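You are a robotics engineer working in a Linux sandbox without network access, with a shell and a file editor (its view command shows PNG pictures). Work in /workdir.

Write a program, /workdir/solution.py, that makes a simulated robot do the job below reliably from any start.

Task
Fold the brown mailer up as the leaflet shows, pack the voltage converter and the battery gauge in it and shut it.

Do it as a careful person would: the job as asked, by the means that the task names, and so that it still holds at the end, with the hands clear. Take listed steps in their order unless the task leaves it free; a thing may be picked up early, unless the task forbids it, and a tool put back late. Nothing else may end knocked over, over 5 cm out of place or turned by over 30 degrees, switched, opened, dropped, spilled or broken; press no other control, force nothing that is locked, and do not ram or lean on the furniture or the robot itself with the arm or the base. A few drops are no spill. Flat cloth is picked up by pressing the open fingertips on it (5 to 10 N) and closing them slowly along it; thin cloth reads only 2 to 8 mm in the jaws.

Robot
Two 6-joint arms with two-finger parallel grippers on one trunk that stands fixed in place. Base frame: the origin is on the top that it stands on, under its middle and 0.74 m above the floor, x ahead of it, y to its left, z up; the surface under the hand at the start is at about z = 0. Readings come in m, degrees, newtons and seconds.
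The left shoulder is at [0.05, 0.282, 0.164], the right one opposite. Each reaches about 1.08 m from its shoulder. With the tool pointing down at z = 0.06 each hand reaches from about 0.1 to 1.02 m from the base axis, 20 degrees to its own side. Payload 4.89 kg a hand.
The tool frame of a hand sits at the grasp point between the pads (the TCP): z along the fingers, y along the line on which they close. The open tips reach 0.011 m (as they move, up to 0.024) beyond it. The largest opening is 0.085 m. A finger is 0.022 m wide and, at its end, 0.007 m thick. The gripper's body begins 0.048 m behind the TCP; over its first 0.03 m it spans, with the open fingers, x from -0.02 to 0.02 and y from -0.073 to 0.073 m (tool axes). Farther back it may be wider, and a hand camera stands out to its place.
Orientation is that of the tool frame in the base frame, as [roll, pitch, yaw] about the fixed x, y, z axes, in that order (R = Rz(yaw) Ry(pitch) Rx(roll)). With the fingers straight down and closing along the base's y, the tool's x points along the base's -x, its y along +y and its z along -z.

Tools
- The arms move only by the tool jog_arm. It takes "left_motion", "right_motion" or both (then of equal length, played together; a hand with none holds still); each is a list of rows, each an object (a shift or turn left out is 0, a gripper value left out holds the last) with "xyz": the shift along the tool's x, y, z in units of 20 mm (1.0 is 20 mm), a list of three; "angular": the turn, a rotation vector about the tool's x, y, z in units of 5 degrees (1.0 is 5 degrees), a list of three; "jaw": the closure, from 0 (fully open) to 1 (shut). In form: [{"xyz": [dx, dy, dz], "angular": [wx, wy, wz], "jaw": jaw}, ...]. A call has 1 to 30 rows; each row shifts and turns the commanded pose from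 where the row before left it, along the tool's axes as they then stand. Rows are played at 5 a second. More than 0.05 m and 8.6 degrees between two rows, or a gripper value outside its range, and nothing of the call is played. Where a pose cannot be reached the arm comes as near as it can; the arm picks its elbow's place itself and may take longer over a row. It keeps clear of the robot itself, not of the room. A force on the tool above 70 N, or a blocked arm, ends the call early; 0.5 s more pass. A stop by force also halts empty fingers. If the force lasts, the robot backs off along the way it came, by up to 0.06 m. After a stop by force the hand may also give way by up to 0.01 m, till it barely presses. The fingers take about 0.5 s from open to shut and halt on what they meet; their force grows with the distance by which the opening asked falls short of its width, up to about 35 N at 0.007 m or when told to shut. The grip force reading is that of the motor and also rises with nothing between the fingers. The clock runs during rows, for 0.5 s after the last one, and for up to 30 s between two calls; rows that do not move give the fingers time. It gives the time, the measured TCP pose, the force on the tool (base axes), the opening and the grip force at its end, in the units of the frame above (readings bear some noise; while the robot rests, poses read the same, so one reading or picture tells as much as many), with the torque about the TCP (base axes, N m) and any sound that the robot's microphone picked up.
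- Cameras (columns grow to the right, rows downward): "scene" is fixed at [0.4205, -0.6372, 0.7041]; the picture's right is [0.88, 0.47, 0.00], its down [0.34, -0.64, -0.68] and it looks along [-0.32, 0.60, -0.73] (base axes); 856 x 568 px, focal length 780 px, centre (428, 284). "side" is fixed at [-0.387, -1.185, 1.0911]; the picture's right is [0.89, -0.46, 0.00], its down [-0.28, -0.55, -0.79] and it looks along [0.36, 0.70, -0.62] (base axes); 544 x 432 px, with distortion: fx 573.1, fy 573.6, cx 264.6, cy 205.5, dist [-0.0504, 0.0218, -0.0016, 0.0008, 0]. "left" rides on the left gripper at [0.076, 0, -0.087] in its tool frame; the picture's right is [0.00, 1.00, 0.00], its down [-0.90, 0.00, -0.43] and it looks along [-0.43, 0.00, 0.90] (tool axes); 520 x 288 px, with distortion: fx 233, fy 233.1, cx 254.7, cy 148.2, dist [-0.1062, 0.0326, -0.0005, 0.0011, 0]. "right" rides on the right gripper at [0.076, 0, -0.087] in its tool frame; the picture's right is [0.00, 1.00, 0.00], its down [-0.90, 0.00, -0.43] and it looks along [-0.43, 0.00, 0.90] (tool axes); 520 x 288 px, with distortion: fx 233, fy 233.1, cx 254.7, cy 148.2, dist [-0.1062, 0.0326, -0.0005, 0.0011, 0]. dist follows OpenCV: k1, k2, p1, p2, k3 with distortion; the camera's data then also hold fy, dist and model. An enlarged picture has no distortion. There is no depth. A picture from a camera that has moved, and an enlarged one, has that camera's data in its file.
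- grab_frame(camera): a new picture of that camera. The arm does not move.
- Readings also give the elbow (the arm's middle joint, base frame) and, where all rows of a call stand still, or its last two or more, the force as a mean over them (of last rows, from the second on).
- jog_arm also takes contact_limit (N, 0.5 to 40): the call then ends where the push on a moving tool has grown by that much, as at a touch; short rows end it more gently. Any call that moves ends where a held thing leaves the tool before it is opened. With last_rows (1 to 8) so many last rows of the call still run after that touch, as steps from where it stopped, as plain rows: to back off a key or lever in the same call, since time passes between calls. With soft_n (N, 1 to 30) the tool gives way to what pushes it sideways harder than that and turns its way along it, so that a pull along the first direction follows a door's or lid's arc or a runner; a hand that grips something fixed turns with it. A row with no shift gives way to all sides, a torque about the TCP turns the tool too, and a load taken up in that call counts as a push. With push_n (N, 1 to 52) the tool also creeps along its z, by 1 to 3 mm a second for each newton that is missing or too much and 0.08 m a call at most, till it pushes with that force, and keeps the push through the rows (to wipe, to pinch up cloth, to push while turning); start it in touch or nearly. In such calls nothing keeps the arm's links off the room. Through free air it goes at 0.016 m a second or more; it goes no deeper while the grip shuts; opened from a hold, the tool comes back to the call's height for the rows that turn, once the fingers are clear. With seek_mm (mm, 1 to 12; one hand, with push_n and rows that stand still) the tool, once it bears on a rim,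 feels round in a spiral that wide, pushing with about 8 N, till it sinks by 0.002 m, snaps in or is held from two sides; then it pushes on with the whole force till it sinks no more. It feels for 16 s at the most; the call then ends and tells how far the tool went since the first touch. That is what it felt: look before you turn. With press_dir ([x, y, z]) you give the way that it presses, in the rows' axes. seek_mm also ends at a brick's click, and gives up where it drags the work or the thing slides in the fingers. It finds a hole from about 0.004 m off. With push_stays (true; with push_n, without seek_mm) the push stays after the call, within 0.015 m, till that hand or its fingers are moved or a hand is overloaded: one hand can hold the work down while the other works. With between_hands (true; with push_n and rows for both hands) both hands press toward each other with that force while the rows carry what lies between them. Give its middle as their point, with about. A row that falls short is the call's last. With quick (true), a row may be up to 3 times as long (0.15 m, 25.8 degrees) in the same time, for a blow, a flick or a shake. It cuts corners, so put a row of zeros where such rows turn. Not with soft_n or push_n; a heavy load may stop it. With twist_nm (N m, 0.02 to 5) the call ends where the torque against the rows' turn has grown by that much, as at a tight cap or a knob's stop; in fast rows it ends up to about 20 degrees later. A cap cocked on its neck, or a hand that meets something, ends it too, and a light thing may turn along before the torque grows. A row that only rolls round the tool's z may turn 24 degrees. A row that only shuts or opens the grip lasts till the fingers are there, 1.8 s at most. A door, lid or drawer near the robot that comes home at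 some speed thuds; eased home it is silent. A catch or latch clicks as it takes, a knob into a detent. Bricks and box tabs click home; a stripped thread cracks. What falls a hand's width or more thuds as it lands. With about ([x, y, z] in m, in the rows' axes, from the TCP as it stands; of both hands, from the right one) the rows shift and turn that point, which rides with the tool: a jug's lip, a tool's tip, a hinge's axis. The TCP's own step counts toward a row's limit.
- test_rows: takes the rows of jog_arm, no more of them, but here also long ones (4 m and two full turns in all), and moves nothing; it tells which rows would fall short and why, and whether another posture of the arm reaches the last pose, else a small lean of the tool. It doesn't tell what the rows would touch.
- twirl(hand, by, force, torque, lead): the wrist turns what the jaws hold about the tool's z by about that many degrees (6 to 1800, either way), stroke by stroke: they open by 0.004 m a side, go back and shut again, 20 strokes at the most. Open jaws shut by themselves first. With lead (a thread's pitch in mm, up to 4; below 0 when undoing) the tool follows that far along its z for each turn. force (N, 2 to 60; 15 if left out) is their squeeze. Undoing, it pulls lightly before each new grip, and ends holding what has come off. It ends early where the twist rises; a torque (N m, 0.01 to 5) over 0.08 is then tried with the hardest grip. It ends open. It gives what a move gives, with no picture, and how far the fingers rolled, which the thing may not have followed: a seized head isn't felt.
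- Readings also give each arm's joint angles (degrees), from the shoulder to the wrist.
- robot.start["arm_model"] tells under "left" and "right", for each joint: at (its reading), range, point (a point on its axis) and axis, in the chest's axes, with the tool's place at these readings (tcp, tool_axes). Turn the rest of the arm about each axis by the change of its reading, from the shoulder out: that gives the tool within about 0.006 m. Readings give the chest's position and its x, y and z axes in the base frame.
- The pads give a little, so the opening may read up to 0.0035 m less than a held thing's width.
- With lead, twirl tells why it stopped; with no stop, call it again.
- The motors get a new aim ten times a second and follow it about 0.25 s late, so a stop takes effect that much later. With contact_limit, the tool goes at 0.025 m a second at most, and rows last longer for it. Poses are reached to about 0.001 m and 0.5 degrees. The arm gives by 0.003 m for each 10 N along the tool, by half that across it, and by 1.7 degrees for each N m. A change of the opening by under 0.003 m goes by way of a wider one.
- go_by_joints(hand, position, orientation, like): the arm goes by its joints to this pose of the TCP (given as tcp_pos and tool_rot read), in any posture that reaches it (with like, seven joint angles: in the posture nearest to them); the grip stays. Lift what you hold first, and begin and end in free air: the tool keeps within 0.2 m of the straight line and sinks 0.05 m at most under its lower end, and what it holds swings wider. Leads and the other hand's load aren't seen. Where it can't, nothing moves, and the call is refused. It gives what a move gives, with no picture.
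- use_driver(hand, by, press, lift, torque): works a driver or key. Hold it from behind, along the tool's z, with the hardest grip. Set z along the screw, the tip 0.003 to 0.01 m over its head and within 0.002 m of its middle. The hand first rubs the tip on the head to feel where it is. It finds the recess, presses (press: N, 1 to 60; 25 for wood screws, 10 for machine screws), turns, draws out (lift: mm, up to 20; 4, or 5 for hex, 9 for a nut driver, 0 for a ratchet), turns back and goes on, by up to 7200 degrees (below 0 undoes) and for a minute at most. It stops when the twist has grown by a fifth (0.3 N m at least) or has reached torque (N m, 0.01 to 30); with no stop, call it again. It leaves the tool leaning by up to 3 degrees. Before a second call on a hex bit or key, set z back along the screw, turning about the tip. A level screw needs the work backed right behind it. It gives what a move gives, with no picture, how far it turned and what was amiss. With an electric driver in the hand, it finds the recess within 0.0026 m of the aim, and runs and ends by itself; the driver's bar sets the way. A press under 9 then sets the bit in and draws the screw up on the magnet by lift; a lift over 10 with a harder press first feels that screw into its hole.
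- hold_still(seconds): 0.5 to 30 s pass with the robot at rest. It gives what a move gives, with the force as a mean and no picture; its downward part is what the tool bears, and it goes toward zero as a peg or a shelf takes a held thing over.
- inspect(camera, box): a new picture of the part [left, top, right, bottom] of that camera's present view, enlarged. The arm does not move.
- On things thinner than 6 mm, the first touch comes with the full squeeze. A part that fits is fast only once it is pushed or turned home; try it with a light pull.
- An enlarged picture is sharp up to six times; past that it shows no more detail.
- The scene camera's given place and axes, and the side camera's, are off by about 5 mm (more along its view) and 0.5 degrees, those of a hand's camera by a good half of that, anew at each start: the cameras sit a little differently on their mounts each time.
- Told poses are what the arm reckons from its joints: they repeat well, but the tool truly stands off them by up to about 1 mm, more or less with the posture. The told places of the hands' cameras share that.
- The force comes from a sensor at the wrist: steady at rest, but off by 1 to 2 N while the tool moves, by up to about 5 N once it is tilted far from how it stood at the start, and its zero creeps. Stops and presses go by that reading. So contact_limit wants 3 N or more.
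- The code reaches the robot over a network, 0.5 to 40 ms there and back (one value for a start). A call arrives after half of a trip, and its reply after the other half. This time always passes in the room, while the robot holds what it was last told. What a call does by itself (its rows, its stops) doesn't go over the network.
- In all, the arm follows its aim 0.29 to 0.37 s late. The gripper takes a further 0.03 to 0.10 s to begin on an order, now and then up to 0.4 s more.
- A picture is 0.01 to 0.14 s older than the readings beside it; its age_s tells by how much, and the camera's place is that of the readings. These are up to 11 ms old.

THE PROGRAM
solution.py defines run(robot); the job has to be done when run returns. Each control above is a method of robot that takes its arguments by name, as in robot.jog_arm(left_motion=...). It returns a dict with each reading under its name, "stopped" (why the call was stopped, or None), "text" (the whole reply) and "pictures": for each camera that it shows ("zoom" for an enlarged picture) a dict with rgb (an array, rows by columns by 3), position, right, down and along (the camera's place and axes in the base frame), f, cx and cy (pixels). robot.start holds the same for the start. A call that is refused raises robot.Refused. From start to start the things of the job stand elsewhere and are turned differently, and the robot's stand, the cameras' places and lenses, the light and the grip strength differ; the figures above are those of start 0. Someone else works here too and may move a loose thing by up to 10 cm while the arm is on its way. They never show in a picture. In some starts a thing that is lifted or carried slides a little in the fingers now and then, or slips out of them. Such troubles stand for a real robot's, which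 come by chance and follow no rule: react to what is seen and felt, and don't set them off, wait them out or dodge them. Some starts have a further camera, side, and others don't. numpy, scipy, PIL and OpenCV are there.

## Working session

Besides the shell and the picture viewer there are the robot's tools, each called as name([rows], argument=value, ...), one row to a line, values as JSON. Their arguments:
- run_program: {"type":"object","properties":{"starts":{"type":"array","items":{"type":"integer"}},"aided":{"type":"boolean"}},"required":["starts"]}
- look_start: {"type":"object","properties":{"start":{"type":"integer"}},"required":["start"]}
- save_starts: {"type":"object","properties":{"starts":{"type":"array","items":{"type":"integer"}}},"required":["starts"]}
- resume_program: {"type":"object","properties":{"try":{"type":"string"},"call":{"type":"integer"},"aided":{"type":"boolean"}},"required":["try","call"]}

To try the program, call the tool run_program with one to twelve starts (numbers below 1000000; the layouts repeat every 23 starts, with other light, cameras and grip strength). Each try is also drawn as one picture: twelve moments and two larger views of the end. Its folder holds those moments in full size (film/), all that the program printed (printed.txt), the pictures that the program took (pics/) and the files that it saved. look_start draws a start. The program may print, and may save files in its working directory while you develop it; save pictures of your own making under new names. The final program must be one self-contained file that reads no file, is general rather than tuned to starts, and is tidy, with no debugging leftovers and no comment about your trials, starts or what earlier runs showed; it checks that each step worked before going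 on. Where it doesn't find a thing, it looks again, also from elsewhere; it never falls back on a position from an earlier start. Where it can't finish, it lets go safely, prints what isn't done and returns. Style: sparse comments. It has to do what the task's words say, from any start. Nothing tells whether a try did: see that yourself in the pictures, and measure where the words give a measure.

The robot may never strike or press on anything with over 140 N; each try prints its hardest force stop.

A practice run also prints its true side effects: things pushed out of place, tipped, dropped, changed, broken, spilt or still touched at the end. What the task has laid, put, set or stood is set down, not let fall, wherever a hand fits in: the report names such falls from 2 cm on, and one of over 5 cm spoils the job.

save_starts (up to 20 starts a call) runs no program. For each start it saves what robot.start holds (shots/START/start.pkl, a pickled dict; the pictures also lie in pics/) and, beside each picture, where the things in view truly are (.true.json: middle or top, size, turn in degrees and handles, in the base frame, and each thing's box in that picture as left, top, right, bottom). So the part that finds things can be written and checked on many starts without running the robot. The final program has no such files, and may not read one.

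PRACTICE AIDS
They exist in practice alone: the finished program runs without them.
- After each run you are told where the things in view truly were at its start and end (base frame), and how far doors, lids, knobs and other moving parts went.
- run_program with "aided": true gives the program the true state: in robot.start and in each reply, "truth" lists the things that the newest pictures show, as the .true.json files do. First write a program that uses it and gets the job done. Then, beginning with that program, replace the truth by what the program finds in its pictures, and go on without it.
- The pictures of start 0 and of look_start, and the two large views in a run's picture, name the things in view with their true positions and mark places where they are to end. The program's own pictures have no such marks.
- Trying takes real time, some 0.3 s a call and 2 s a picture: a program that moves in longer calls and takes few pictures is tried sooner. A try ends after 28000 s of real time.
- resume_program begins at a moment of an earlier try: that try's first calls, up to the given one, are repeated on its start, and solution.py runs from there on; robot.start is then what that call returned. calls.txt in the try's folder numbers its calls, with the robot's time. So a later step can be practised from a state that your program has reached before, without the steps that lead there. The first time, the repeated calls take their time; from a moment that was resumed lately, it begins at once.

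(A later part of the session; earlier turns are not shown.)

```bash
cd /workdir && cat src/30_vision.py src/35_room.py
```

```text
# ---- pictures

BINS = 16
CAMERA, SIGHT = vec(0.076, 0, -0.087), vec(-sin(15), 0, cos(15))


def viewpoint(target, distance, x, tilt):
    """The pose from which the hand's camera sees a target above its fingers, looking away from x."""
    return pose_at(target, upright(x, 15 - tilt, -x), CAMERA + distance * SIGHT, 0.0)


def line_strength(grey, width=1.3):
    """For BINS directions, how much each pixel looks like an edge or a dark line across that direction (0 to 1)."""
    y, x = np.mgrid[-8:9, -8:9]
    planes = []
    for angle in np.arange(BINS) * 180 / BINS:
        across, along = (x * cos(angle) + y * sin(angle)) / width, (y * cos(angle) - x * sin(angle)) / 3.0
        bell = np.exp(-(across ** 2 + along ** 2) / 2)
        step, dip = across * bell, (across ** 2 - 1) * bell
        step, dip = [cv2.filter2D(grey, -1, (k - bell * k.sum() / bell.sum()) / abs(k).sum()) for k in (step, dip)]
        planes.append(0.6 * step ** 2 + 1.5 * np.maximum(dip, 0) ** 2)
    return np.array(planes)


def squash(energy, valid):
    grain = np.median(energy.mean(0)[valid]) if valid.any() else 1.0
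    return energy / (energy + 2 * np.roll(energy, BINS // 2, 0) + 0.25 * energy.max(0) + 8 * grain + 1e-6)


class View:
    """A picture with its camera; mount corrects the told place (turn and shift in the camera's axes)."""

    def __init__(self, name, picture, robot_balls, mounts):
        self.name, self.picture, self.mounts, self.rgb = name, picture, mounts, picture['rgb']
        self.told = np.column_stack([picture[k] for k in ('right', 'down', 'along')])
        self.free = np.ones(self.rgb.shape[:2], np.uint8)
        rim = np.array([(cos(a), sin(a), 0) for a in range(0, 360, 30)])
        for ball in robot_balls:
            ray = ball[:3] - self.place()[0]
            if ray @ self.told[:, 2] > 1.2 * ball[3] and np.linalg.norm(ray) > ball[3] + 0.012:
                disc = rim @ np.linalg.svd(ray[None])[2][[1, 2, 0]]
                cv2.fillConvexPoly(self.free, np.clip(self.project(ball[:3] + 1.1 * ball[3] * disc), -4000, 4000).astype(np.int32), 0)
        self.free = cv2.erode(self.free, np.ones((7, 7)), borderValue=0) > 0
        self.grey = np.log(self.rgb.mean(2, dtype='f4') + 12)
        self.energy = line_strength(self.grey)
        self.lines = squash(self.energy, self.free)

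    def place(self, mount=None):
        mount = self.mounts[self.name] if mount is None else mount
        return self.picture['position'] + self.told @ mount[3:], self.told @ cv2.Rodrigues(mount[:3])[0]

    def project(self, points, mount=None):
        position, axes = self.place(mount)
        local, c = (points - position) @ axes, self.picture
        x, y = np.moveaxis(local[..., :2] / np.maximum(local[..., 2:], 1e-3), -1, 0)
        k1, k2, p1, p2, k3 = c.get('dist', np.zeros(5))
        r = np.minimum(x * x + y * y, 2.5)
        radial = 1 + r * (k1 + r * (k2 + r * k3))
        x, y = x * radial + 2 * p1 * x * y + p2 * (r + 2 * x * x), y * radial + 2 * p2 * x * y + p1 * (r + 2 * y * y)
        return np.stack([x * c['f'] + c['cx'], y * c.get('fy', c['f']) + c['cy']], -1)

    def at(self, image, points):
        """The image's values where points appear, and whether they are in free view."""
        size = vec(*self.free.shape[::-1])
        column, row = np.moveaxis(np.rint(np.clip(self.project(points), 0, size - 1)).astype(int), -1, 0)
        return image[row, column], self.free[row, column]

    def flattened(self, image, grid):
        pixels = np.clip(self.project(grid), -10, 4000).astype('f4')
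        return cv2.remap(image, pixels, None, cv2.INTER_LINEAR, borderMode=cv2.BORDER_REPLICATE), self.at(image, grid)[1]

    def across(self, points, tangents):
        """Pixels, unit normals and direction bins of line pieces."""
        pixels = self.project(points)
        along = self.project(points + 0.001 * tangents) - pixels
        angle = np.arctan2(along[:, 0], -along[:, 1])
        return pixels, np.column_stack([np.cos(angle), np.sin(angle)]), np.rint(angle / np.pi * BINS).astype(int) % BINS

    def sample(self, planes, pixels, bins):
        bins = np.broadcast_to(bins, pixels.shape[:-1])
        return ndimage.map_coordinates(planes, [bins, pixels[..., 1], pixels[..., 0]], order=1)


def plane(xs, ys, z):
    return np.stack([*np.meshgrid(xs, ys, indexing='ij'), np.full((len(xs), len(ys)), z)], -1)


# ---- finding the mailer by its edges and creases

def make_edges():
    points, tangents, owners = [], [], []
    for name, (*_, outline) in PANELS.items():
        for a, b in zip(outline, np.roll(outline, -1, 0)):
            n = int(round(np.linalg.norm(b - a) / 0.006))
            for t in (np.arange(n) + 0.5) / max(n, 1):
                points.append(a + (b - a) * t), tangents.append(unit(b - a)), owners.append(list(PANELS).index(name))
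    return np.array(points), np.array(tangents), np.array(owners)


def make_chart():
    """The panels' numbers on a millimetre grid over the flat blank."""
    chart = np.full((600, 600), 255, np.uint8)
    for number, (*_, outline) in enumerate(PANELS.values()):
        cv2.fillPoly(chart, [np.rint(outline[:, 1::-1] * 1000 + 300).astype(np.int32)], number)
    return chart


EDGE_POINTS, EDGE_TANGENTS, EDGE_OWNERS = make_edges()
CHART = make_chart()
CHANCE = 0.2  # the line strength that speaks neither for nor against an edge


def edges_of(mailer):
    frames = mailer.frames()
    R, shift = [np.array([frames[name][k] for name in PANELS])[EDGE_OWNERS] for k in (0, 1)]
    points = np.einsum('nij,nj->ni', R, EDGE_POINTS) + shift
    # What lies on the table shows its upper face.
    points[:, 2] = np.maximum(points[:, 2], CARD)
    return points, np.einsum('nij,nj->ni', R, EDGE_TANGENTS)


def in_sight(view, mailer, points):
    eye, frames, seen = view.place()[0], mailer.frames(), view.at(view.free, points)[1]
    for number, name in enumerate(PANELS):
        R, shift = frames[name]
        start, ends = (eye - shift) @ R - CARD / 2 * Z, (points - shift) @ R - CARD / 2 * Z
        behind = (ends[:, 2] * np.sign(start[2]) < -0.002)
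        hits = start + (ends[behind] - start) * (start[2] / (start[2] - ends[behind, 2:]))
        seen[behind] &= CHART[tuple(np.clip(hits[:, :2] * 1000 + 300.5, 0, 599).astype(int).T)] != number
    return seen


def evidence(views, mailer):
    """For each edge point, how much the views speak for it, and in how many it is in sight."""
    points, tangents = edges_of(mailer)
    total, count = np.zeros(len(points)), np.zeros(len(points))
    for view in views:
        seen = in_sight(view, mailer, points)
        pixels, _, bins = view.across(points[seen], tangents[seen])
        total[seen] += view.sample(view.lines, pixels, bins) - CHANCE
        count += seen
    return total, count


def rough_places(views, mailer, reach, yaws, keep=6, step=0.003):
    """The likeliest places within reach, judged by the edges on the table and at the height of the rim."""
    span = int(np.ceil(0.3 / step))
    xs, ys = [c + step * np.arange(-int(r / step) - span, int(r / step) + span + 1) for c, r in zip(mailer.centre, reach)]
    points, tangents = edges_of(mailer)
    seen = np.any([in_sight(view, mailer, points) for view in views], 0) if any(mailer.folds.values()) else np.ones(len(points), bool)
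    layers = []
    for z in (CARD, 0.06):
        level = seen & (abs(points[:, 2] - z) < 0.005) & (abs(tangents[:, 2]) < 0.3)
        if level.any():
            flat = [view.flattened(view.grey, plane(xs, ys, z)) for view in views]
            votes = sum((squash(line_strength(grey, 1.1), free) - CHANCE) * free for grey, free in flat)
            votes /= np.sqrt(np.maximum(1, sum(free for _, free in flat)))
            layers.append((points[level] - mailer.centre, tangents[level], votes.astype('f4')))
    found, size = [], (len(xs) - 2 * span, len(ys) - 2 * span)
    for yaw in yaws:
        score, R = np.zeros(size, 'f4'), turn(Z, yaw)
        for offsets, directions, votes in layers:
            cells, directions = np.rint(offsets @ R.T / step).astype(int) + span, directions @ R.T
            bins = np.rint(np.arctan2(directions[:, 1], -directions[:, 0]) / np.pi * BINS).astype(int) % BINS
            for (i, j, _), k in zip(cells, bins):
                score += votes[k, i:i + size[0], j:j + size[1]]
        i, j = np.unravel_index(score.argmax(), size)
        found.append((score[i, j], mailer.moved(xs[i + span], ys[j + span], mailer.yaw + yaw)))
    return [place for _, place in sorted(found, key=lambda f: -f[0])[:keep]]


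def refine(views, mailer, free=(), calibrate=(), windows=(4, 3, 2)):
    """Fits the mailer's place, the named folds and the named cameras' mounts to the nearest lines."""
    mounts = views[0].mounts

    def unpack(values):
        moved = mailer.moved(*(mailer.centre[:2] + values[:2] / 1000), mailer.yaw + values[2])
        moved.folds.update({name: mailer.folds[name] + change for name, change in zip(free, values[3:])})
        own = values[3 + len(free):].reshape(-1, 6) / 1000
        return moved, {**mounts, **dict(zip(calibrate, own))}

    values = np.concatenate([np.zeros(3 + len(free)), *(mounts[name] * 1000 for name in calibrate)])
    doubt = np.concatenate([(20, 20, 10), np.full(len(free), 15), *([6, 6, 6, 3, 3, 3] for _ in calibrate)])
    for window in windows:
        now, fitted = unpack(values)
        mounts.update(fitted)
        points, tangents = edges_of(now)
        matches, steps = [], np.arange(-window, window + 0.1, 0.25)
        for view in views:
            seen = np.flatnonzero(in_sight(view, now, points))
            pixels, normals, bins = view.across(points[seen], tangents[seen])
            track = pixels[:, None] + steps[:, None] * normals[:, None]
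            best = (view.sample(view.energy, track, bins[:, None]) * np.exp(-0.5 * (steps / window) ** 2)).argmax(1)
            targets = track[np.arange(len(seen)), best]
            weights = np.maximum(0, view.sample(view.lines, targets, bins) - CHANCE / 2) * (abs(steps[best]) < window)
            matches.append((view, seen, targets, normals, np.sqrt(weights)))

        def misfit(trial):
            moved, tried = unpack(trial)
            ends = edges_of(moved)[0]
            errors = [w * ((view.project(ends[seen], tried[view.name]) - targets) * normals).sum(1) for view, seen, targets, normals, w in matches]
            return np.concatenate([e / np.sqrt(1 + abs(e) / 0.5) for e in errors] + [trial / doubt])

        values = least_squares(misfit, values, max_nfev=6, diff_step=None, x_scale=doubt).x
    mailer, fitted = unpack(values)
    mounts.update(fitted)
    return mailer


def agreement(views, mailer):
    total, count = evidence(views, mailer)
    return total.sum() / max(count.sum(), 100)


def fit_mailer(views, mailer, scans):
    """Refits the mailer near its place; scans gives the angles to try for creases that may have changed."""
    for _ in range(2):
        for name, angles in scans.items():
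            mailer = max((mailer.folded({name: a}) for a in angles), key=lambda trial: evidence(views, trial)[0].sum())
        free = [name for name in PANELS if name in scans or (name in ('front', 'back') and mailer.folds[name])]
        mailer = refine(views, mailer, free, windows=(5, 3, 2))
    return mailer


def search_mailer(views, mailer, reach, yaws):
    places = [refine(views, place, windows=(4,)) for place in rough_places(views, mailer, reach, yaws, keep=4)]
    return max(places, key=lambda place: evidence(views, place)[0].sum())


# ---- finding the other things by colour: wood is warm, the tray blue, all else neutral

THING_HEIGHT, TRAY_RIM = 0.017, 0.012


def blueness(view):
    rgb = cv2.GaussianBlur(view.rgb.astype('f4'), (0, 0), 0.7) + 8
    return np.log(rgb[..., 2] / rgb[..., 0])


def mosaic(views, images, xs, ys, heights):
    """From above: the mean over the views of the least value at these heights; NaN where none sees it."""
    total, count = 0, 0
    for view, image in zip(views, images):
        values, free = zip(*[view.flattened(image.astype('f4'), plane(xs, ys, z)) for z in heights])
        weight = np.all(free, 0) / np.linalg.norm(plane(xs, ys, 0) - view.place()[0], axis=2) ** 3
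        total, count = total + np.min(values, 0) * weight, count + weight
    return np.where(count > 0, total / np.maximum(count, 1e-9), np.nan)


class Block:
    """An upright cuboid; yaw is the direction of its length."""

    def __init__(self, centre, yaw, length, width):
        self.centre, self.yaw, self.length, self.width = vec(*centre[:2], 0), yaw, length, width
        self.along, self.across = turn(Z, yaw)[:, :2].T

    def covers(self, points, margin=0):
        d = points - self.centre
        return (abs(d @ self.along) < self.length / 2 + margin) & (abs(d @ self.across) < self.width / 2 + margin)

    def balls(self, radius, z, step=0.01, hollow=False):
        a, b = [np.linspace(radius - size / 2, size / 2 - radius, int(size / step) + 1) for size in (self.length, self.width)]
        cells = [(i, j) for i in a for j in b if not hollow or i in a[[0, -1]] or j in b[[0, -1]]]
        return np.array([(*(self.centre + i * self.along + j * self.across + z * Z), radius) for i, j in cells])


def blocks_in(mask, xs, ys):
    """The rectangles round the patches of a mask, each with the share that the patch fills."""
    step = xs[1] - xs[0]
    for contour in cv2.findContours(mask.astype(np.uint8), cv2.RETR_EXTERNAL, cv2.CHAIN_APPROX_NONE)[0]:
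        (i, j), (a, b), angle = cv2.minAreaRect(contour[..., ::-1].copy())
        if a * b > 0:
            block = Block((xs[0] + i * step, ys[0] + j * step), angle + 90 * (b > a), (max(a, b) + 0.5) * step, (min(a, b) + 0.5) * step)
            yield block, cv2.contourArea(contour) / (a * b)


def disc(size):
    return cv2.getStructuringElement(cv2.MORPH_ELLIPSE, (size, size))


class Bench:
    """The table's extent, the leaflet and the tray, from views that cover them."""

    def __init__(self, views):
        xs, ys = np.arange(-0.35, 0.7, 0.004), np.arange(-0.44, 0.44, 0.004)
        near = plane(np.arange(0.03, 0.28, 0.01), np.arange(-0.3, 0.3, 0.01), 0)
        self.wood = {}
        for name in {view.name for view in views}:
            seen = [view.at(blueness(view), near) for view in views if view.name == name]
            self.wood[name] = np.percentile(np.concatenate([tint[free] for tint, free in seen]), 40)
        wood = mosaic(views, [self.tint(view) < 0.25 for view in views], xs, ys, [0])
        rows = ndimage.label(((wood > 0.5).sum(1) > 0.2 * np.isfinite(wood).sum(1)) | np.isnan(wood).all(1))[0]
        self.depth = xs[rows == rows[np.searchsorted(xs, 0.15)]][[0, -1]]
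        paper = mosaic(views, [(abs(self.tint(view) - 0.5) < 0.25) - 0.5 for view in views], xs, ys, [0])
        paper[(xs < self.depth[0] + 0.03) | (xs > self.depth[1] - 0.03)] = 0
        self.leaflet = self.find_leaflet(np.nan_to_num(paper), xs, ys)
        self.tray = self.find_tray(views)

    def tint(self, view):
        return blueness(view) - self.wood[view.name]

    def neutral(self, view):
        tint, dark = self.tint(view), np.percentile(view.grey[view.free], 65) - view.grey
        return np.clip(np.minimum(np.maximum(tint - 0.24, (dark - 0.6) / 2), 0.85 - tint) * 6 + 0.5, 0, 1)

    def holds(self, points, margin):
        return bool(np.all((points[..., 0] > self.depth[0] + margin) & (points[..., 0] < self.depth[1] - margin)))

    @staticmethod
    def find_leaflet(paper, xs, ys):
        """The middle of the leaflet's foot and the direction in which it leans back."""
        cells, found = plane(*[np.arange(-66, 67) * (xs[1] - xs[0])] * 2, 0), []
        for yaw in np.arange(0, 360, 2.0):
            back, along = np.moveaxis(cells @ turn(Z, yaw)[:, :2], -1, 0)
            sign = np.where((back > 0) & (abs(along) < 0.21), 1, -1) * (abs(back) < 0.02) * (abs(along) < 0.25)
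            score = cv2.filter2D(paper, -1, sign.astype(float), borderType=cv2.BORDER_CONSTANT)
            away = plane(xs, ys, 0) - 0.15 * X
            score[away @ turn(Z, yaw)[:, 0] < np.maximum(0.15, 0.75 * np.linalg.norm(away, axis=2))] = 0
            i, j = np.unravel_index(score.argmax(), score.shape)
            found.append((score[i, j], xs[i], ys[j], yaw))
        return max(found)[1:]

    def find_tray(self, views):
        xs, ys = np.arange(-0.2, 0.5, 0.002), np.arange(-0.44, 0.44, 0.002)
        blue = mosaic(views, [self.tint(view) > 0.95 for view in views], xs, ys, [TRAY_RIM - 0.002]) > 0.5
        blue[(xs < self.depth[0]) | (xs > self.depth[1])] = False
        blue = cv2.morphologyEx(cv2.morphologyEx(blue.astype(np.uint8), cv2.MORPH_OPEN, disc(3)), cv2.MORPH_CLOSE, disc(25))
        trays = [block for block, _ in blocks_in(blue, xs, ys) if block.width > 0.06]
        return max(trays, key=lambda block: block.width * block.length, default=None)

    def find_things(self, views, centre, reach, step=0.001):
        """The blocks of the size of the converter or the gauge within reach of a point."""
        xs, ys = [np.arange(c - r, c + r, step) for c, r in zip(centre, reach)]
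        mask = mosaic(views, [self.neutral(view) for view in views], xs, ys, [0.004, THING_HEIGHT]) > 0.5
        mask[(xs < self.depth[0] + 0.005) | (xs > self.depth[1] - 0.005)] = False
        mask &= (plane(xs, ys, 0)[..., :2] - self.leaflet[:2]) @ turn(Z, self.leaflet[2])[:2, 0] < -0.01
        for x, y, _, radius in (POST[0], *ARM_FEET):
            mask &= np.hypot(xs[:, None] - x, ys - y) > radius + 0.004
        mask = cv2.morphologyEx(mask.astype(np.uint8), cv2.MORPH_OPEN, disc(int(0.003 / step) | 1))
        mask = ndimage.binary_fill_holes(cv2.morphologyEx(mask, cv2.MORPH_CLOSE, disc(int(0.011 / step) | 1)))
        mask = cv2.morphologyEx(mask.astype(np.uint8), cv2.MORPH_OPEN, disc(int(0.021 / step) | 1))
        return [block for block, full in blocks_in(mask, xs, ys) if full > 0.75 and 0.047 < block.length < 0.078 and 0.024 < block.width < 0.05]

    def leaflet_balls(self):
        x, y, yaw = self.leaflet
        face = [(0.0124 + 0.193 * t, a, 0.265 * t - 0.009) for a in np.linspace(-0.2, 0.2, 25) for t in np.linspace(0.04, 0.98, 19)]
        return np.column_stack([np.array(face) @ turn(Z, yaw).T + vec(x, y, 0), np.full(len(face), 0.017)])
```

```bash
cd /workdir && cat src/40_strokes.py src/45_plan.py
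```

```text
# ---- strokes of the hands

def tip_corner(R, jaw, direction):
    """The point of the fingertips' ends that lies farthest along a direction (tool frame)."""
    d = np.tanh(30 * (direction @ R))
    return vec(0.011 * d[0], (0.0425 * (1 - jaw) + 0.007) * d[1], reach_of(jaw))


def tip_at(point, R, direction, jaw=1.0):
    return pose_at(point, R, tip_corner(R, jaw, direction), jaw)


def carried(pose, source, target):
    """Where a hand that holds the mailer is once the mailer has gone from source to target."""
    return target.at(*source.local(pose[0])), target.R @ source.R.T @ pose[1], pose[2]


def swung(pose, pivot, axis, degrees):
    R = turn(axis, degrees)
    return pivot + R @ (pose[0] - pivot), R @ pose[1], pose[2]


def push_arc(hinge, out, x, radii, angles, leans):
    """A fingertip behind a panel, driving it round its crease while the hand leans outward."""
    path = []
    for radius, a, lean in np.broadcast(radii, angles, leans):
        along, normal = cos(a) * out + sin(a) * Z, cos(a) * Z - sin(a) * out
        path.append(tip_at(hinge + radius * along - CARD / 2 * normal, upright(x, lean, out), normal if a > 90 else -out))
    return path


def press_paths(spots, away):
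    """Ways to come down on a spot with the shut fingers, the wrist leaning away."""
    return [[tip_at(spot + height * Z, upright(turn(Z, roll) @ away, lean, turn(Z, way) @ away), -Z) for height in (0.03, 0.007, 0)]
            for lean in (12, 27) for way in (0, 45, -45, 90, -90) for spot in spots for roll in (0, 90, 180, 270)]


def top_paths(mailer, end, u, v, leans, slants):
    """Ways to come down on the top of a rolled wall."""
    out = end * mailer.u
    return [[pose_at(mailer.at(end * u, v, z), turn(mailer.u, slant) @ upright(x, lean, out), vec(0, 0, reach_of(1))) for z in (0.095, 0.072, 0.065)]
            for lean in leans for slant in slants for x in (-mailer.v, mailer.v, out)]


def front_grips(mailer, end, leans):
    """Ways to pinch the front wall toward one end: above it and on it."""
    angle = mailer.folds['front']
    along = sin(angle) * Z - cos(angle) * mailer.v
    spot = mailer.at(0.035 * end, -HINGE_V, CARD / 2) + 0.024 * along
    return [[pose_at(spot + back * along, turn(mailer.u, 90 - angle) @ upright(x * mailer.u, lean, end * mailer.u), vec(0, 0, 0.024), jaw)
             for back, jaw in ((0.055, jaw_for(0.03)), (0, jaw_for(0.03)), (0, 1.0))] for lean in leans for x in (end, -end)]


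def front_paths(mailer, end):
    """Beside the flat front wall's edge, then under it and over to the inside."""
    out, angles = -mailer.v, np.arange(12, 139, 6)
    for u, x, lean in itertools.product((0.035, 0.06), (-out, out), (30, 18)):
        hinge = mailer.at(u * end, -HINGE_V, CARD / 2)
        arc = push_arc(hinge, out, x, 0.05, angles, np.interp(angles, (0, 90, 138), (20, lean, 6)))
        yield push_arc(hinge, out, x, (0.0675, 0.06), (6, 50), 0) + [shifted(arc[0], 0.02 * out)] + arc


def back_paths(mailer, end):
    """Under the raised tuck flap, over to the front, then down the back wall to overbend its crease and off again."""
    out, first = mailer.v, max(4, mailer.folds['back'] - 6)
    for lean, u, x in itertools.product((28, 20, 12), (0.035, 0), (out, -out)):
        hinge, angles = mailer.at(u * end, HINGE_V, CARD / 2), np.linspace(first, 136, 28)
        radii = np.interp(angles, (first, first + 36), (0.2115 - 0.0235 * np.tan(np.radians(lean)), 0.198))
        arc = push_arc(hinge, out, x, radii, angles, np.interp(angles, (first, 35, 70, 120), (lean, lean, 30, 0)))
        arc += push_arc(hinge, out, x, np.linspace(0.198, 0.048, 8), np.linspace(136, 126, 8), 10)
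        angles = np.r_[130:163:4, 158:93:-8]
        arc += push_arc(hinge, out, x, 0.048, angles, np.interp(angles, (94, 126, 150), (30, 10, 0)))
        yield [shifted(arc[0], 0.02 * out + 0.004 * Z)] + arc + [shifted(arc[-1], 0.025 * out + 0.01 * Z)]


def finger_against(point, R, normal, toward, jaw):
    """A fingertip's side just touching a face; of open jaws, the finger that lies toward a direction."""
    y, thick = (0, 0.007) if jaw == 1 else (np.sign(toward @ R[:, 1]) * (0.0425 * (1 - jaw) + 0.0035), 0.0035)
    depth = abs(normal @ R[:, 0]) * 0.011 + abs(normal @ R[:, 1]) * thick
    return pose_at(point - depth * normal, R, vec(0, y, reach_of(jaw)), jaw)


# jaw, turn of the hand at the start and the end, lean outward and to the front at the start and the end, height
SWEEPS = {'front ear': [(1, (90, 90), (14, 0), (8, 14), 0.03), (1, (270, 270), (14, 10), (5, 28), 0.03), (1, (0, 90), (14, 0), (8, 14), 0.03)],
          'back ear': [(1, (0, 90), (42, 0), (15, 30), 0.022), (1, (270, 270), (42, 0), (10, 32), 0.022),
                       (0, (90, 90), (23, 0), (10, 28), 0.038), (0, (270, 270), (23, 0), (10, 35), 0.038)],
          'wing': [(jaw, (roll, roll), (lean, 0), (8, 28), 0.108) for jaw, lean in ((0, 12), (1, 20)) for roll in (90, 270)]}


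def sweep_paths(mailer, panel, last_angle):
    """Ways for a fingertip to sweep an ear or a wing round, from behind its wall to the inside, and to let it go."""
    name, end = panel
    side, out = -1 if name == 'front ear' else 1, end * mailer.u
    first_angle = min(0, mailer.folds[panel]) - 20
    angles = np.linspace(first_angle, last_angle, int((last_angle - first_angle) / 10) + 1)
    frames = [mailer.folded({panel: a}).frames()[panel] for a in angles]
    for jaw, rolls, first, last, height in SWEEPS[name]:
        path = []
        for t, (R, shift) in zip(np.interp(angles, (40, 135), (0, 1)), frames):
            roll, lean, slant = vec(rolls[0], *first) * (1 - t) + vec(rolls[1], *last) * t
            axes = turn(mailer.u, slant) @ upright(cos(roll) * out - sin(roll) * mailer.v, lean, out)
            point = R @ vec(end * (PANELS[panel][1] + 0.04 - 0.003 * t), side * (HINGE_V + height), 0) + shift
            path.append(finger_against(point, axes, R[:, 2], -out, jaw))
        yield [shifted(path[0], 0.008 * (out + side * mailer.v))] + path + path[-2:-10:-1] + [shifted(path[-9], 0.015 * out + 0.01 * Z)]


def roll_paths(mailer, end):
    for x, v, slant in ((-1, -0.008, 8), (-1, -0.01, 14), (-1, -0.005, 22), (1, -0.003, 29)):
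        yield roll_path(mailer, end, x * mailer.v, v, slant)


def roll_path(mailer, end, x, v, slant):
    """The inner finger raises an end panel and drives it over the ears while the outer one backs it."""
    out = end * mailer.u
    keys = [(0.238, 0.012, 25, None)]
    keys += [(HINGE_U + 0.107 * cos(a) + 0.007, 0.0015 + 0.107 * sin(a), np.interp(a, (40, 85), (25, 15)), None) for a in range(10, 86, 5)]
    for a in range(0, 91, 10):
        u = 0.0845 - 0.046 * sin(a) + 0.0115 * cos(a)
        keys.append((u, 0.0605 + 0.046 * cos(a) + 0.0015 * sin(a), 15, max(u, np.interp(a, (70, 90), (0.098, 0.094)))))
    keys += [(0.042, 0.054, 13, 0.091), (0.045, 0.045, 10, 0.0905), (0.047, 0.036, 6, 0.0905), (0.052, 0.03, 3, 0.0905),
             (0.06, 0.027, 0, 0.09), (0.067, 0.028, 0, 0.09), (0.074, 0.032, 0, 0.0897), (0.079, 0.034, 0, 0.0897)]
    path = []
    for u, z, lean, outer in keys:
        R = turn(mailer.u, slant) @ upright(x, lean, out)
        opening = 0 if outer is None else (outer - u) / cos(lean)
        jaw = jaw_for(opening)
        path.append(pose_at(mailer.at(end * u, v, z), R, vec(0, -np.sign(R[:, 1] @ out) * opening / 2, reach_of(jaw)), jaw))
    return path


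def flap_paths(mailer, end):
    """Pinches the flap from above and turns it about its crease."""
    R, shift = mailer.frames()['flap']
    along, hinge = R[:, 1], R @ vec(0.035 * end, 0.21, CARD / 2) + shift
    slant = np.degrees(np.arctan2(-along @ mailer.v, along[2]))
    for lean, x in itertools.product((10, 25, 0), (end, -end)):
        axes = turn(mailer.u, slant) @ upright(x * mailer.u, lean, end * mailer.u)
        above, on = [pose_at(hinge + r * along, axes, vec(0, 0, reach_of(1)), jaw_for(0.04)) for r in (0.07, 0.02)]
        yield [above, on] + [swung((*on[:2], 1), hinge, mailer.u, a) for a in range(0, 81, 5)]


def shut_paths(mailer, end):
    for u, x in itertools.product((0.01, 0.025, 0.04), (end, -end)):
        yield shut_path(mailer, end * u, x * mailer.u)


def shut_path(mailer, u, x):
    """The front finger folds the flap, the rear one drives the lid; together they tuck the flap in."""
    def face(name, v, lid, flap):
        R, shift = mailer.folded({'back': 91, 'lid': lid, 'flap': flap}).frames()[name]
        return R @ vec(u, v, 0) + shift, -R[:, 2]

    first, rest, path = mailer.folds['lid'], mailer.folds['flap'], []
    keys = [(first, flap, 0.042, -25) for flap in np.linspace(rest - 20, 95, 10)]
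    keys += [(lid, np.interp(lid, (0, 35), (95, 118)), np.interp(lid, (0, 60, 74), (0.042, 0.034, 0.02)), np.interp(lid, (0, 74), (-25, 30)))
             for lid in np.linspace(first, 74, 11)[1:]]
    for lid, flap, reach, slant in keys:
        R = turn(mailer.u, slant) @ upright(x)
        back = np.sign(R[:, 1] @ mailer.v) * R[:, 1]
        (point, normal), (hinge, rear) = face('flap', 0.21 + reach, lid, flap), face('lid', 0.11, lid, flap)
        point = point + 0.007 * back * (normal @ back > 0)
        opening = np.clip((hinge - point) @ rear / (back @ rear), 0.045 if flap < 90 else 0.02, 0.07)
        path.append(pose_at(point + opening / 2 * back, R, vec(0, 0, reach_of(jaw_for(opening))), jaw_for(opening)))
    reach = (point + opening * back - hinge) @ np.cross(rear, mailer.u) * -1
    for t in np.linspace(0.125, 1, 8):
        lid, opening = 74 + 12 * t, 0.06
        R = turn(mailer.u, 30 - 22 * t) @ upright(x)
        back = np.sign(R[:, 1] @ mailer.v) * R[:, 1]
        point = face('lid', 0.11 + abs(reach), lid, 90)[0]
        path.append(pose_at(point - opening / 2 * back, R, vec(0, 0, reach_of(jaw_for(opening))), jaw_for(opening)))
    return path


def thing_grips(thing):
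    """Ways to grip a block across its width: above it and on it."""
    for spare, lean, side, x in itertools.product((0.024, 0.012), (12, 22, 30, 40), (1, -1), (1, -1)):
        R, jaw = upright(x * thing.along, lean, side * thing.along), jaw_for(thing.width + spare)
        on = pose_at(thing.centre + (0.0065 + 0.011 * sin(lean)) * Z, R, vec(0, 0, reach_of(jaw_for(thing.width))), jaw)
        yield [shifted(on, 0.06 * Z), on]


def set_down(grip, thing, spot, height):
    """The poses that lower a gripped block from a height to a spot."""
    R = turn(Z, spot.yaw - thing.yaw)
    down = spot.centre + R @ (grip[0] - thing.centre), R @ grip[1], jaw_for(thing.width + 0.004)
    return [shifted(down, height * Z), down]


def slots(mailer, thing, ends):
    """Where a block may lie across the mailer toward these ends."""
    return [Block(mailer.at(end * (0.048 - 0.6 * thing.width), 0.004, 0), mailer.yaw + yaw, thing.length, thing.width)
            for end in ends for yaw in (90, -90)]


# ---- planning: which hand works where, and where the mailer has to lie for it

GOOD, FAIR = 0.012, 0.003  # room that is sought, and room that will do
GIVE = vec(0, 0, 0, 0.009)  # card yields, so a hand may come that much nearer to it
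WALL = ('outer', 'top', 'inner')
REST = {hand: (vec(0.46, 0.47 * s, 0.38), upright(-X), 0.0) for hand, s in SIDE.items()}
PARKED = {hand: all_balls(hand, [pose]) for hand, pose in REST.items()}
SHOULDERS = np.array([(0.06 + 0.15 * cos(a), s * (0.42 + 0.15 * sin(a)), 0.164, 0.06) for s in (1, -1) for a in range(-130, -54, 15)])
STAND = np.vstack([POST, ARM_FEET, SHOULDERS, *PARKED.values()])


def placed(balls, source, target):
    return np.column_stack([source.local(balls[:, :3]) @ target.R.T + target.centre, balls[:, 3]])


class Step:
    """The ways, in order of liking, to do a part of some work with the leading or the helping hand."""

    def __init__(self, leading, paths, card):
        self.leading, self.paths, self.tall = leading, list(paths), card[card[:, 2] > 0.1] - GIVE
        self.rooms = [gap(hand_balls(sampled(path))[:, PADS:], card - GIVE) for path in self.paths]

    def ways(self, leader, source, place, room, enough):
        """(room, path, the balls that the arm sweeps) of each way that has enough room with the mailer at a place."""
        hand, hard = leader if self.leading else OTHER[leader], np.vstack([room, placed(self.tall, source, place)])
        for path, inherent in zip(self.paths, self.rooms):
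            if inherent >= enough:
                poses = [carried(pose, source, place) for pose in sampled(path)]
                free = min(inherent, clearance(hand, poses, hard, enough=enough))
                if free >= enough:
                    yield free, path, all_balls(hand, sampled(poses, 6))


class Work:
    """One hand's step and the other hand's steps beside it; space is where the card moves, bearing needs the table under it."""

    def __init__(self, mailer, end, steps, space=NOTHING, bearing=(), hands=tuple(SIDE)):
        self.mailer, self.end, self.steps, self.space, self.hands = mailer, end, steps, space, hands
        self.bearing = np.array([(*point, 0) for point in (mailer.centre, *bearing)])
        self.most = min(max(step.rooms) for step in steps)

    def choose(self, hand, place, room, bench, enough, cap):
        """The least room and a path for each step, with the mailer at this place; None if there is less than enough."""
        limit = min(cap, gap(placed(self.space, self.mailer, place), np.vstack([room, STAND])))
        if limit < enough or not bench.holds(placed(self.bearing, self.mailer, place), 0.012):
            return None
        ways, best = [], None
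        for step in self.steps:
            ways.append(list(step.ways(hand, self.mailer, place, room, enough)))
            if not ways[-1]:
                return None
        for least, first, bodies in ways[0]:
            least, paths = min(least, limit), [first]
            for others in ways[1:]:
                most, chosen = enough - 0.001, None
                for free, path, balls in others:
                    if least >= enough and most < cap and free > most + 0.001:
                        free = min(free, gap(balls, bodies) - 0.005)
                        most, chosen = (free, path) if free > most + 0.001 else (most, chosen)
                least, paths = min(least, most), paths + [chosen]
            if least >= enough:
                best, enough = (least, paths), least + 0.001
        return best


def moving(mailer, panel, angles):
    """The balls of the card that rises off the table as a crease takes these angles."""
    balls = np.vstack([mailer.folded({panel: angle}).balls() for angle in angles])
    return balls[balls[:, 2] > 0.008]


def holding(mailer, end, leans=(25, 15, 8, 0), tilt=0):
    """The helping hand pinches the front wall, sets it upright and may tilt the mailer about its own end."""
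    paths = []
    for path in front_grips(mailer, end, leans):
        erect = swung(path[-1], mailer.at(0, -HINGE_V, CARD / 2), mailer.u, mailer.folds['front'] - 89)
        paths.append(path + [erect, swung(erect, mailer.at(end * HINGE_U, 0, 0), end * mailer.v, tilt)])
    return Step(False, paths, mailer.balls(without=['front']))


def front_works(mailer):
    for end in (1, -1):
        spots = [mailer.at(-end * u, 0.025, CARD) for u in (0.02, 0.06)]
        steps = Step(True, front_paths(mailer, end), mailer.balls()), Step(False, press_paths(spots, -end * mailer.u), mailer.balls())
        yield Work(mailer, end, steps, moving(mailer, 'front', (30, 60, 90, 135)))


def crease_works(mailer):
    pivot, card = mailer.at(0, HINGE_V, CARD / 2), mailer.balls()
    ahead = card[mailer.local(card[:, :3])[:, 1] < 0.03]
    tilted = np.vstack([np.column_stack([(ahead[:, :3] - pivot) @ turn(-mailer.u, a).T + pivot, ahead[:, 3]]) for a in (25, 45, 60)])
    for end in (1, -1):
        swings = [path + [swung(path[-1], pivot, -mailer.u, a) for a in range(5, 61, 5)] for path in front_grips(mailer, end, (0, 15, 28))]
        spots = [mailer.at(-end * u, 0.09, CARD) for u in (0.07, 0.04)]
        steps = Step(True, swings, mailer.balls(without=['front'])), Step(False, press_paths(spots, -end * mailer.u), np.vstack([card, tilted]))
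        yield Work(mailer, end, steps, np.vstack([tilted, moving(mailer, 'back', [28])]), spots)


def back_works(mailer):
    swing = moving(mailer, 'back', (mailer.folds['back'], 30, 50, 70, 90, 105, 120, 135, 148))
    lid = ['back', 'lid', 'flap', *itertools.product(('wing', 'back ear'), (1, -1))]
    for end, u in itertools.product((1, -1), (0.15, 0.18)):
        spot = mailer.at(-end * u, 0, CARD)
        steps = Step(True, back_paths(mailer, end), mailer.balls(without=lid)), Step(False, press_paths([spot], -end * mailer.u), swing)
        yield Work(mailer, end, steps, swing, [spot])


def end_works(mailer, ends):
    for end in ends:
        ears, wall = [('back ear', end), ('front ear', end)], [(name, end) for name in WALL]
        erect = mailer.folded({'front': 89, 'back': min(91, mailer.folds['back'])})
        steps = [holding(mailer, -end, (15, 25, 8, 0), 12), Step(True, roll_paths(erect, end), erect.balls(without=ears + wall))]
        for ear in ears:
            steps.append(Step(True, sweep_paths(erect, ear, 145), erect.balls(without=[ear])))
            erect = erect.folded({ear: 84})
        erect = erect.folded(dict.fromkeys(wall, 90))
        steps.append(Step(True, top_paths(erect, end, 0.0815, -0.01, (0, 10), (10, 20)), erect.balls()))
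        yield Work(mailer, end, steps, moving(mailer, ('outer', end), (15, 45, 70, 90)), [mailer.at(-end * HINGE_U, 0, 0), mailer.at(end * 0.06, 0, 0)])


def wing_works(mailer, ends):
    for end in ends:
        wing = 'wing', end
        yield Work(mailer, end, [holding(mailer, -end), Step(True, sweep_paths(mailer, wing, 168), mailer.balls(without=[wing]))])


def flap_works(mailer):
    for end in (1, -1):
        yield Work(mailer, end, [holding(mailer, -end), Step(True, flap_paths(mailer, end), mailer.balls(without=['flap']))])


def shut_works(mailer):
    swing = moving(mailer.folded({'flap': 100}), 'lid', (0, 25, 50, 75))
    for end in (1, -1):
        steps = [Step(True, shut_paths(mailer, end), mailer.balls(without=['lid', 'flap', ('wing', 1), ('wing', -1)])),
                 Step(False, top_paths(mailer, -end, 0.0895, 0, (25, 15), (0, 15, 25)), swing)]
        yield Work(mailer, end, steps, bearing=[mailer.at(-end * 0.0895, 0, 0)])


def best_work(works, place, room, bench, enough, cap):
    """(room, work, leading hand, paths) with the most room, or None."""
    best = None
    for work in works:
        for hand in work.hands:
            found = work.choose(hand, place, room, bench, enough, cap)
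            if found:
                best, enough = (found[0], work, hand, found[1]), found[0] + 0.001
                if found[0] >= cap:
                    return best
    return best


def places_near(mailer, bench, room):
    """Free places with the mailer's floor on the table, the nearest first; a flat blank cannot be turned."""
    if mailer.folds['front'] > 45:
        grid = np.arange(0.08, 0.37, 0.025), np.arange(-0.21, 0.22, 0.035), 15 * (np.round(mailer.yaw / 15) + np.arange(-9, 10))
    else:
        grid = *(c + np.arange(-0.1, 0.11, 0.02) for c in mailer.centre[:2]), [mailer.yaw]
    fixed, card = np.vstack([room, STAND]), mailer.balls()
    for spot in sorted(itertools.product(*grid), key=lambda g: np.hypot(*(mailer.centre[:2] - g[:2])) + 0.002 * abs(g[2] - mailer.yaw)):
        place = mailer.moved(*spot)
        if bench.holds(PANELS['floor'][3] @ place.R.T + place.centre, -0.018) and gap(placed(card, mailer, place), fixed) >= min(GOOD, gap(card, fixed) + 0.003):
            yield place


def slide_path(mailer, place, room):
    """A hand and its path to slide the mailer to a place, by its front wall or else by pressing on it; or None."""
    fixed, card = np.vstack([room, STAND]), mailer.balls()
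    a, b = [vec(*spot.centre[:2], spot.yaw) for spot in (mailer, place)]
    for share in ((0.5, 0.5, 0.5), (1, 1, 0), (0, 0, 1), (1, 0, 0.5), (0, 1, 0.5)):
        corner = a + (b - a) * share
        way = [mailer.moved(*g) for p, q in ((a, corner), (corner, b)) for g in np.linspace(p, q, int(max(abs(q - p) / (0.012, 0.012, 3.5))) + 2)[1:]]
        # Card that starts against something may only move away from it.
        rooms = np.minimum([gap(placed(card, mailer, spot), fixed) for spot in [mailer] + way], 0.007)
        if (np.maximum.accumulate(rooms) - rooms).max() > 0.003:
            continue
        if mailer.folds['front'] > 45:
            grips = [grip for lean in (0, 15, 28) for end in (1, -1) for grip in front_grips(mailer, end, [lean])]
        else:
            grips = press_paths([mailer.at(0, 0.03, CARD)], X)
        for grip, hand in itertools.product(grips, SIDE):
            path = grip + [carried(grip[-1], mailer, spot) for spot in way]
            off = shifted(path[-1], -0.055 * path[-1][1][:, 2])
            if clearance(hand, sampled(path, 16) + [off], room, PARKED[OTHER[hand]], enough=0.008) >= 0.008 and all(
                    gap(all_balls(hand, [pose])[PADS:], spot.balls(without=['front', 'floor']) - GIVE) > GOOD
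                    for pose, spot in [(grip[-2], mailer), *sampled(list(zip(path[3:], way)), 3)]):
                return hand, path
    return None


def find_place(works, mailer, room, bench, enough):
    """The nearest place with good room for one of the works, else the best, else one on the way: (place, hand, path) or None."""
    best, beyond = None, []
    for place in places_near(mailer, bench, room):
        found = best_work(works, place, room, bench, enough, GOOD)
        way = found and slide_path(mailer, place, room)
        if way:
            best, enough = (place, *way), found[0] + 0.001
            if found[0] >= min(GOOD, found[1].most) - 0.001:
                break
        elif found:
            beyond.append(place)
    for halt in places_near(mailer, bench, room) if beyond and not best else ():
        way = any(slide_path(halt, place, room) for place in beyond[:2]) and slide_path(mailer, halt, room)
        if way:
            return halt, *way
    return best
```

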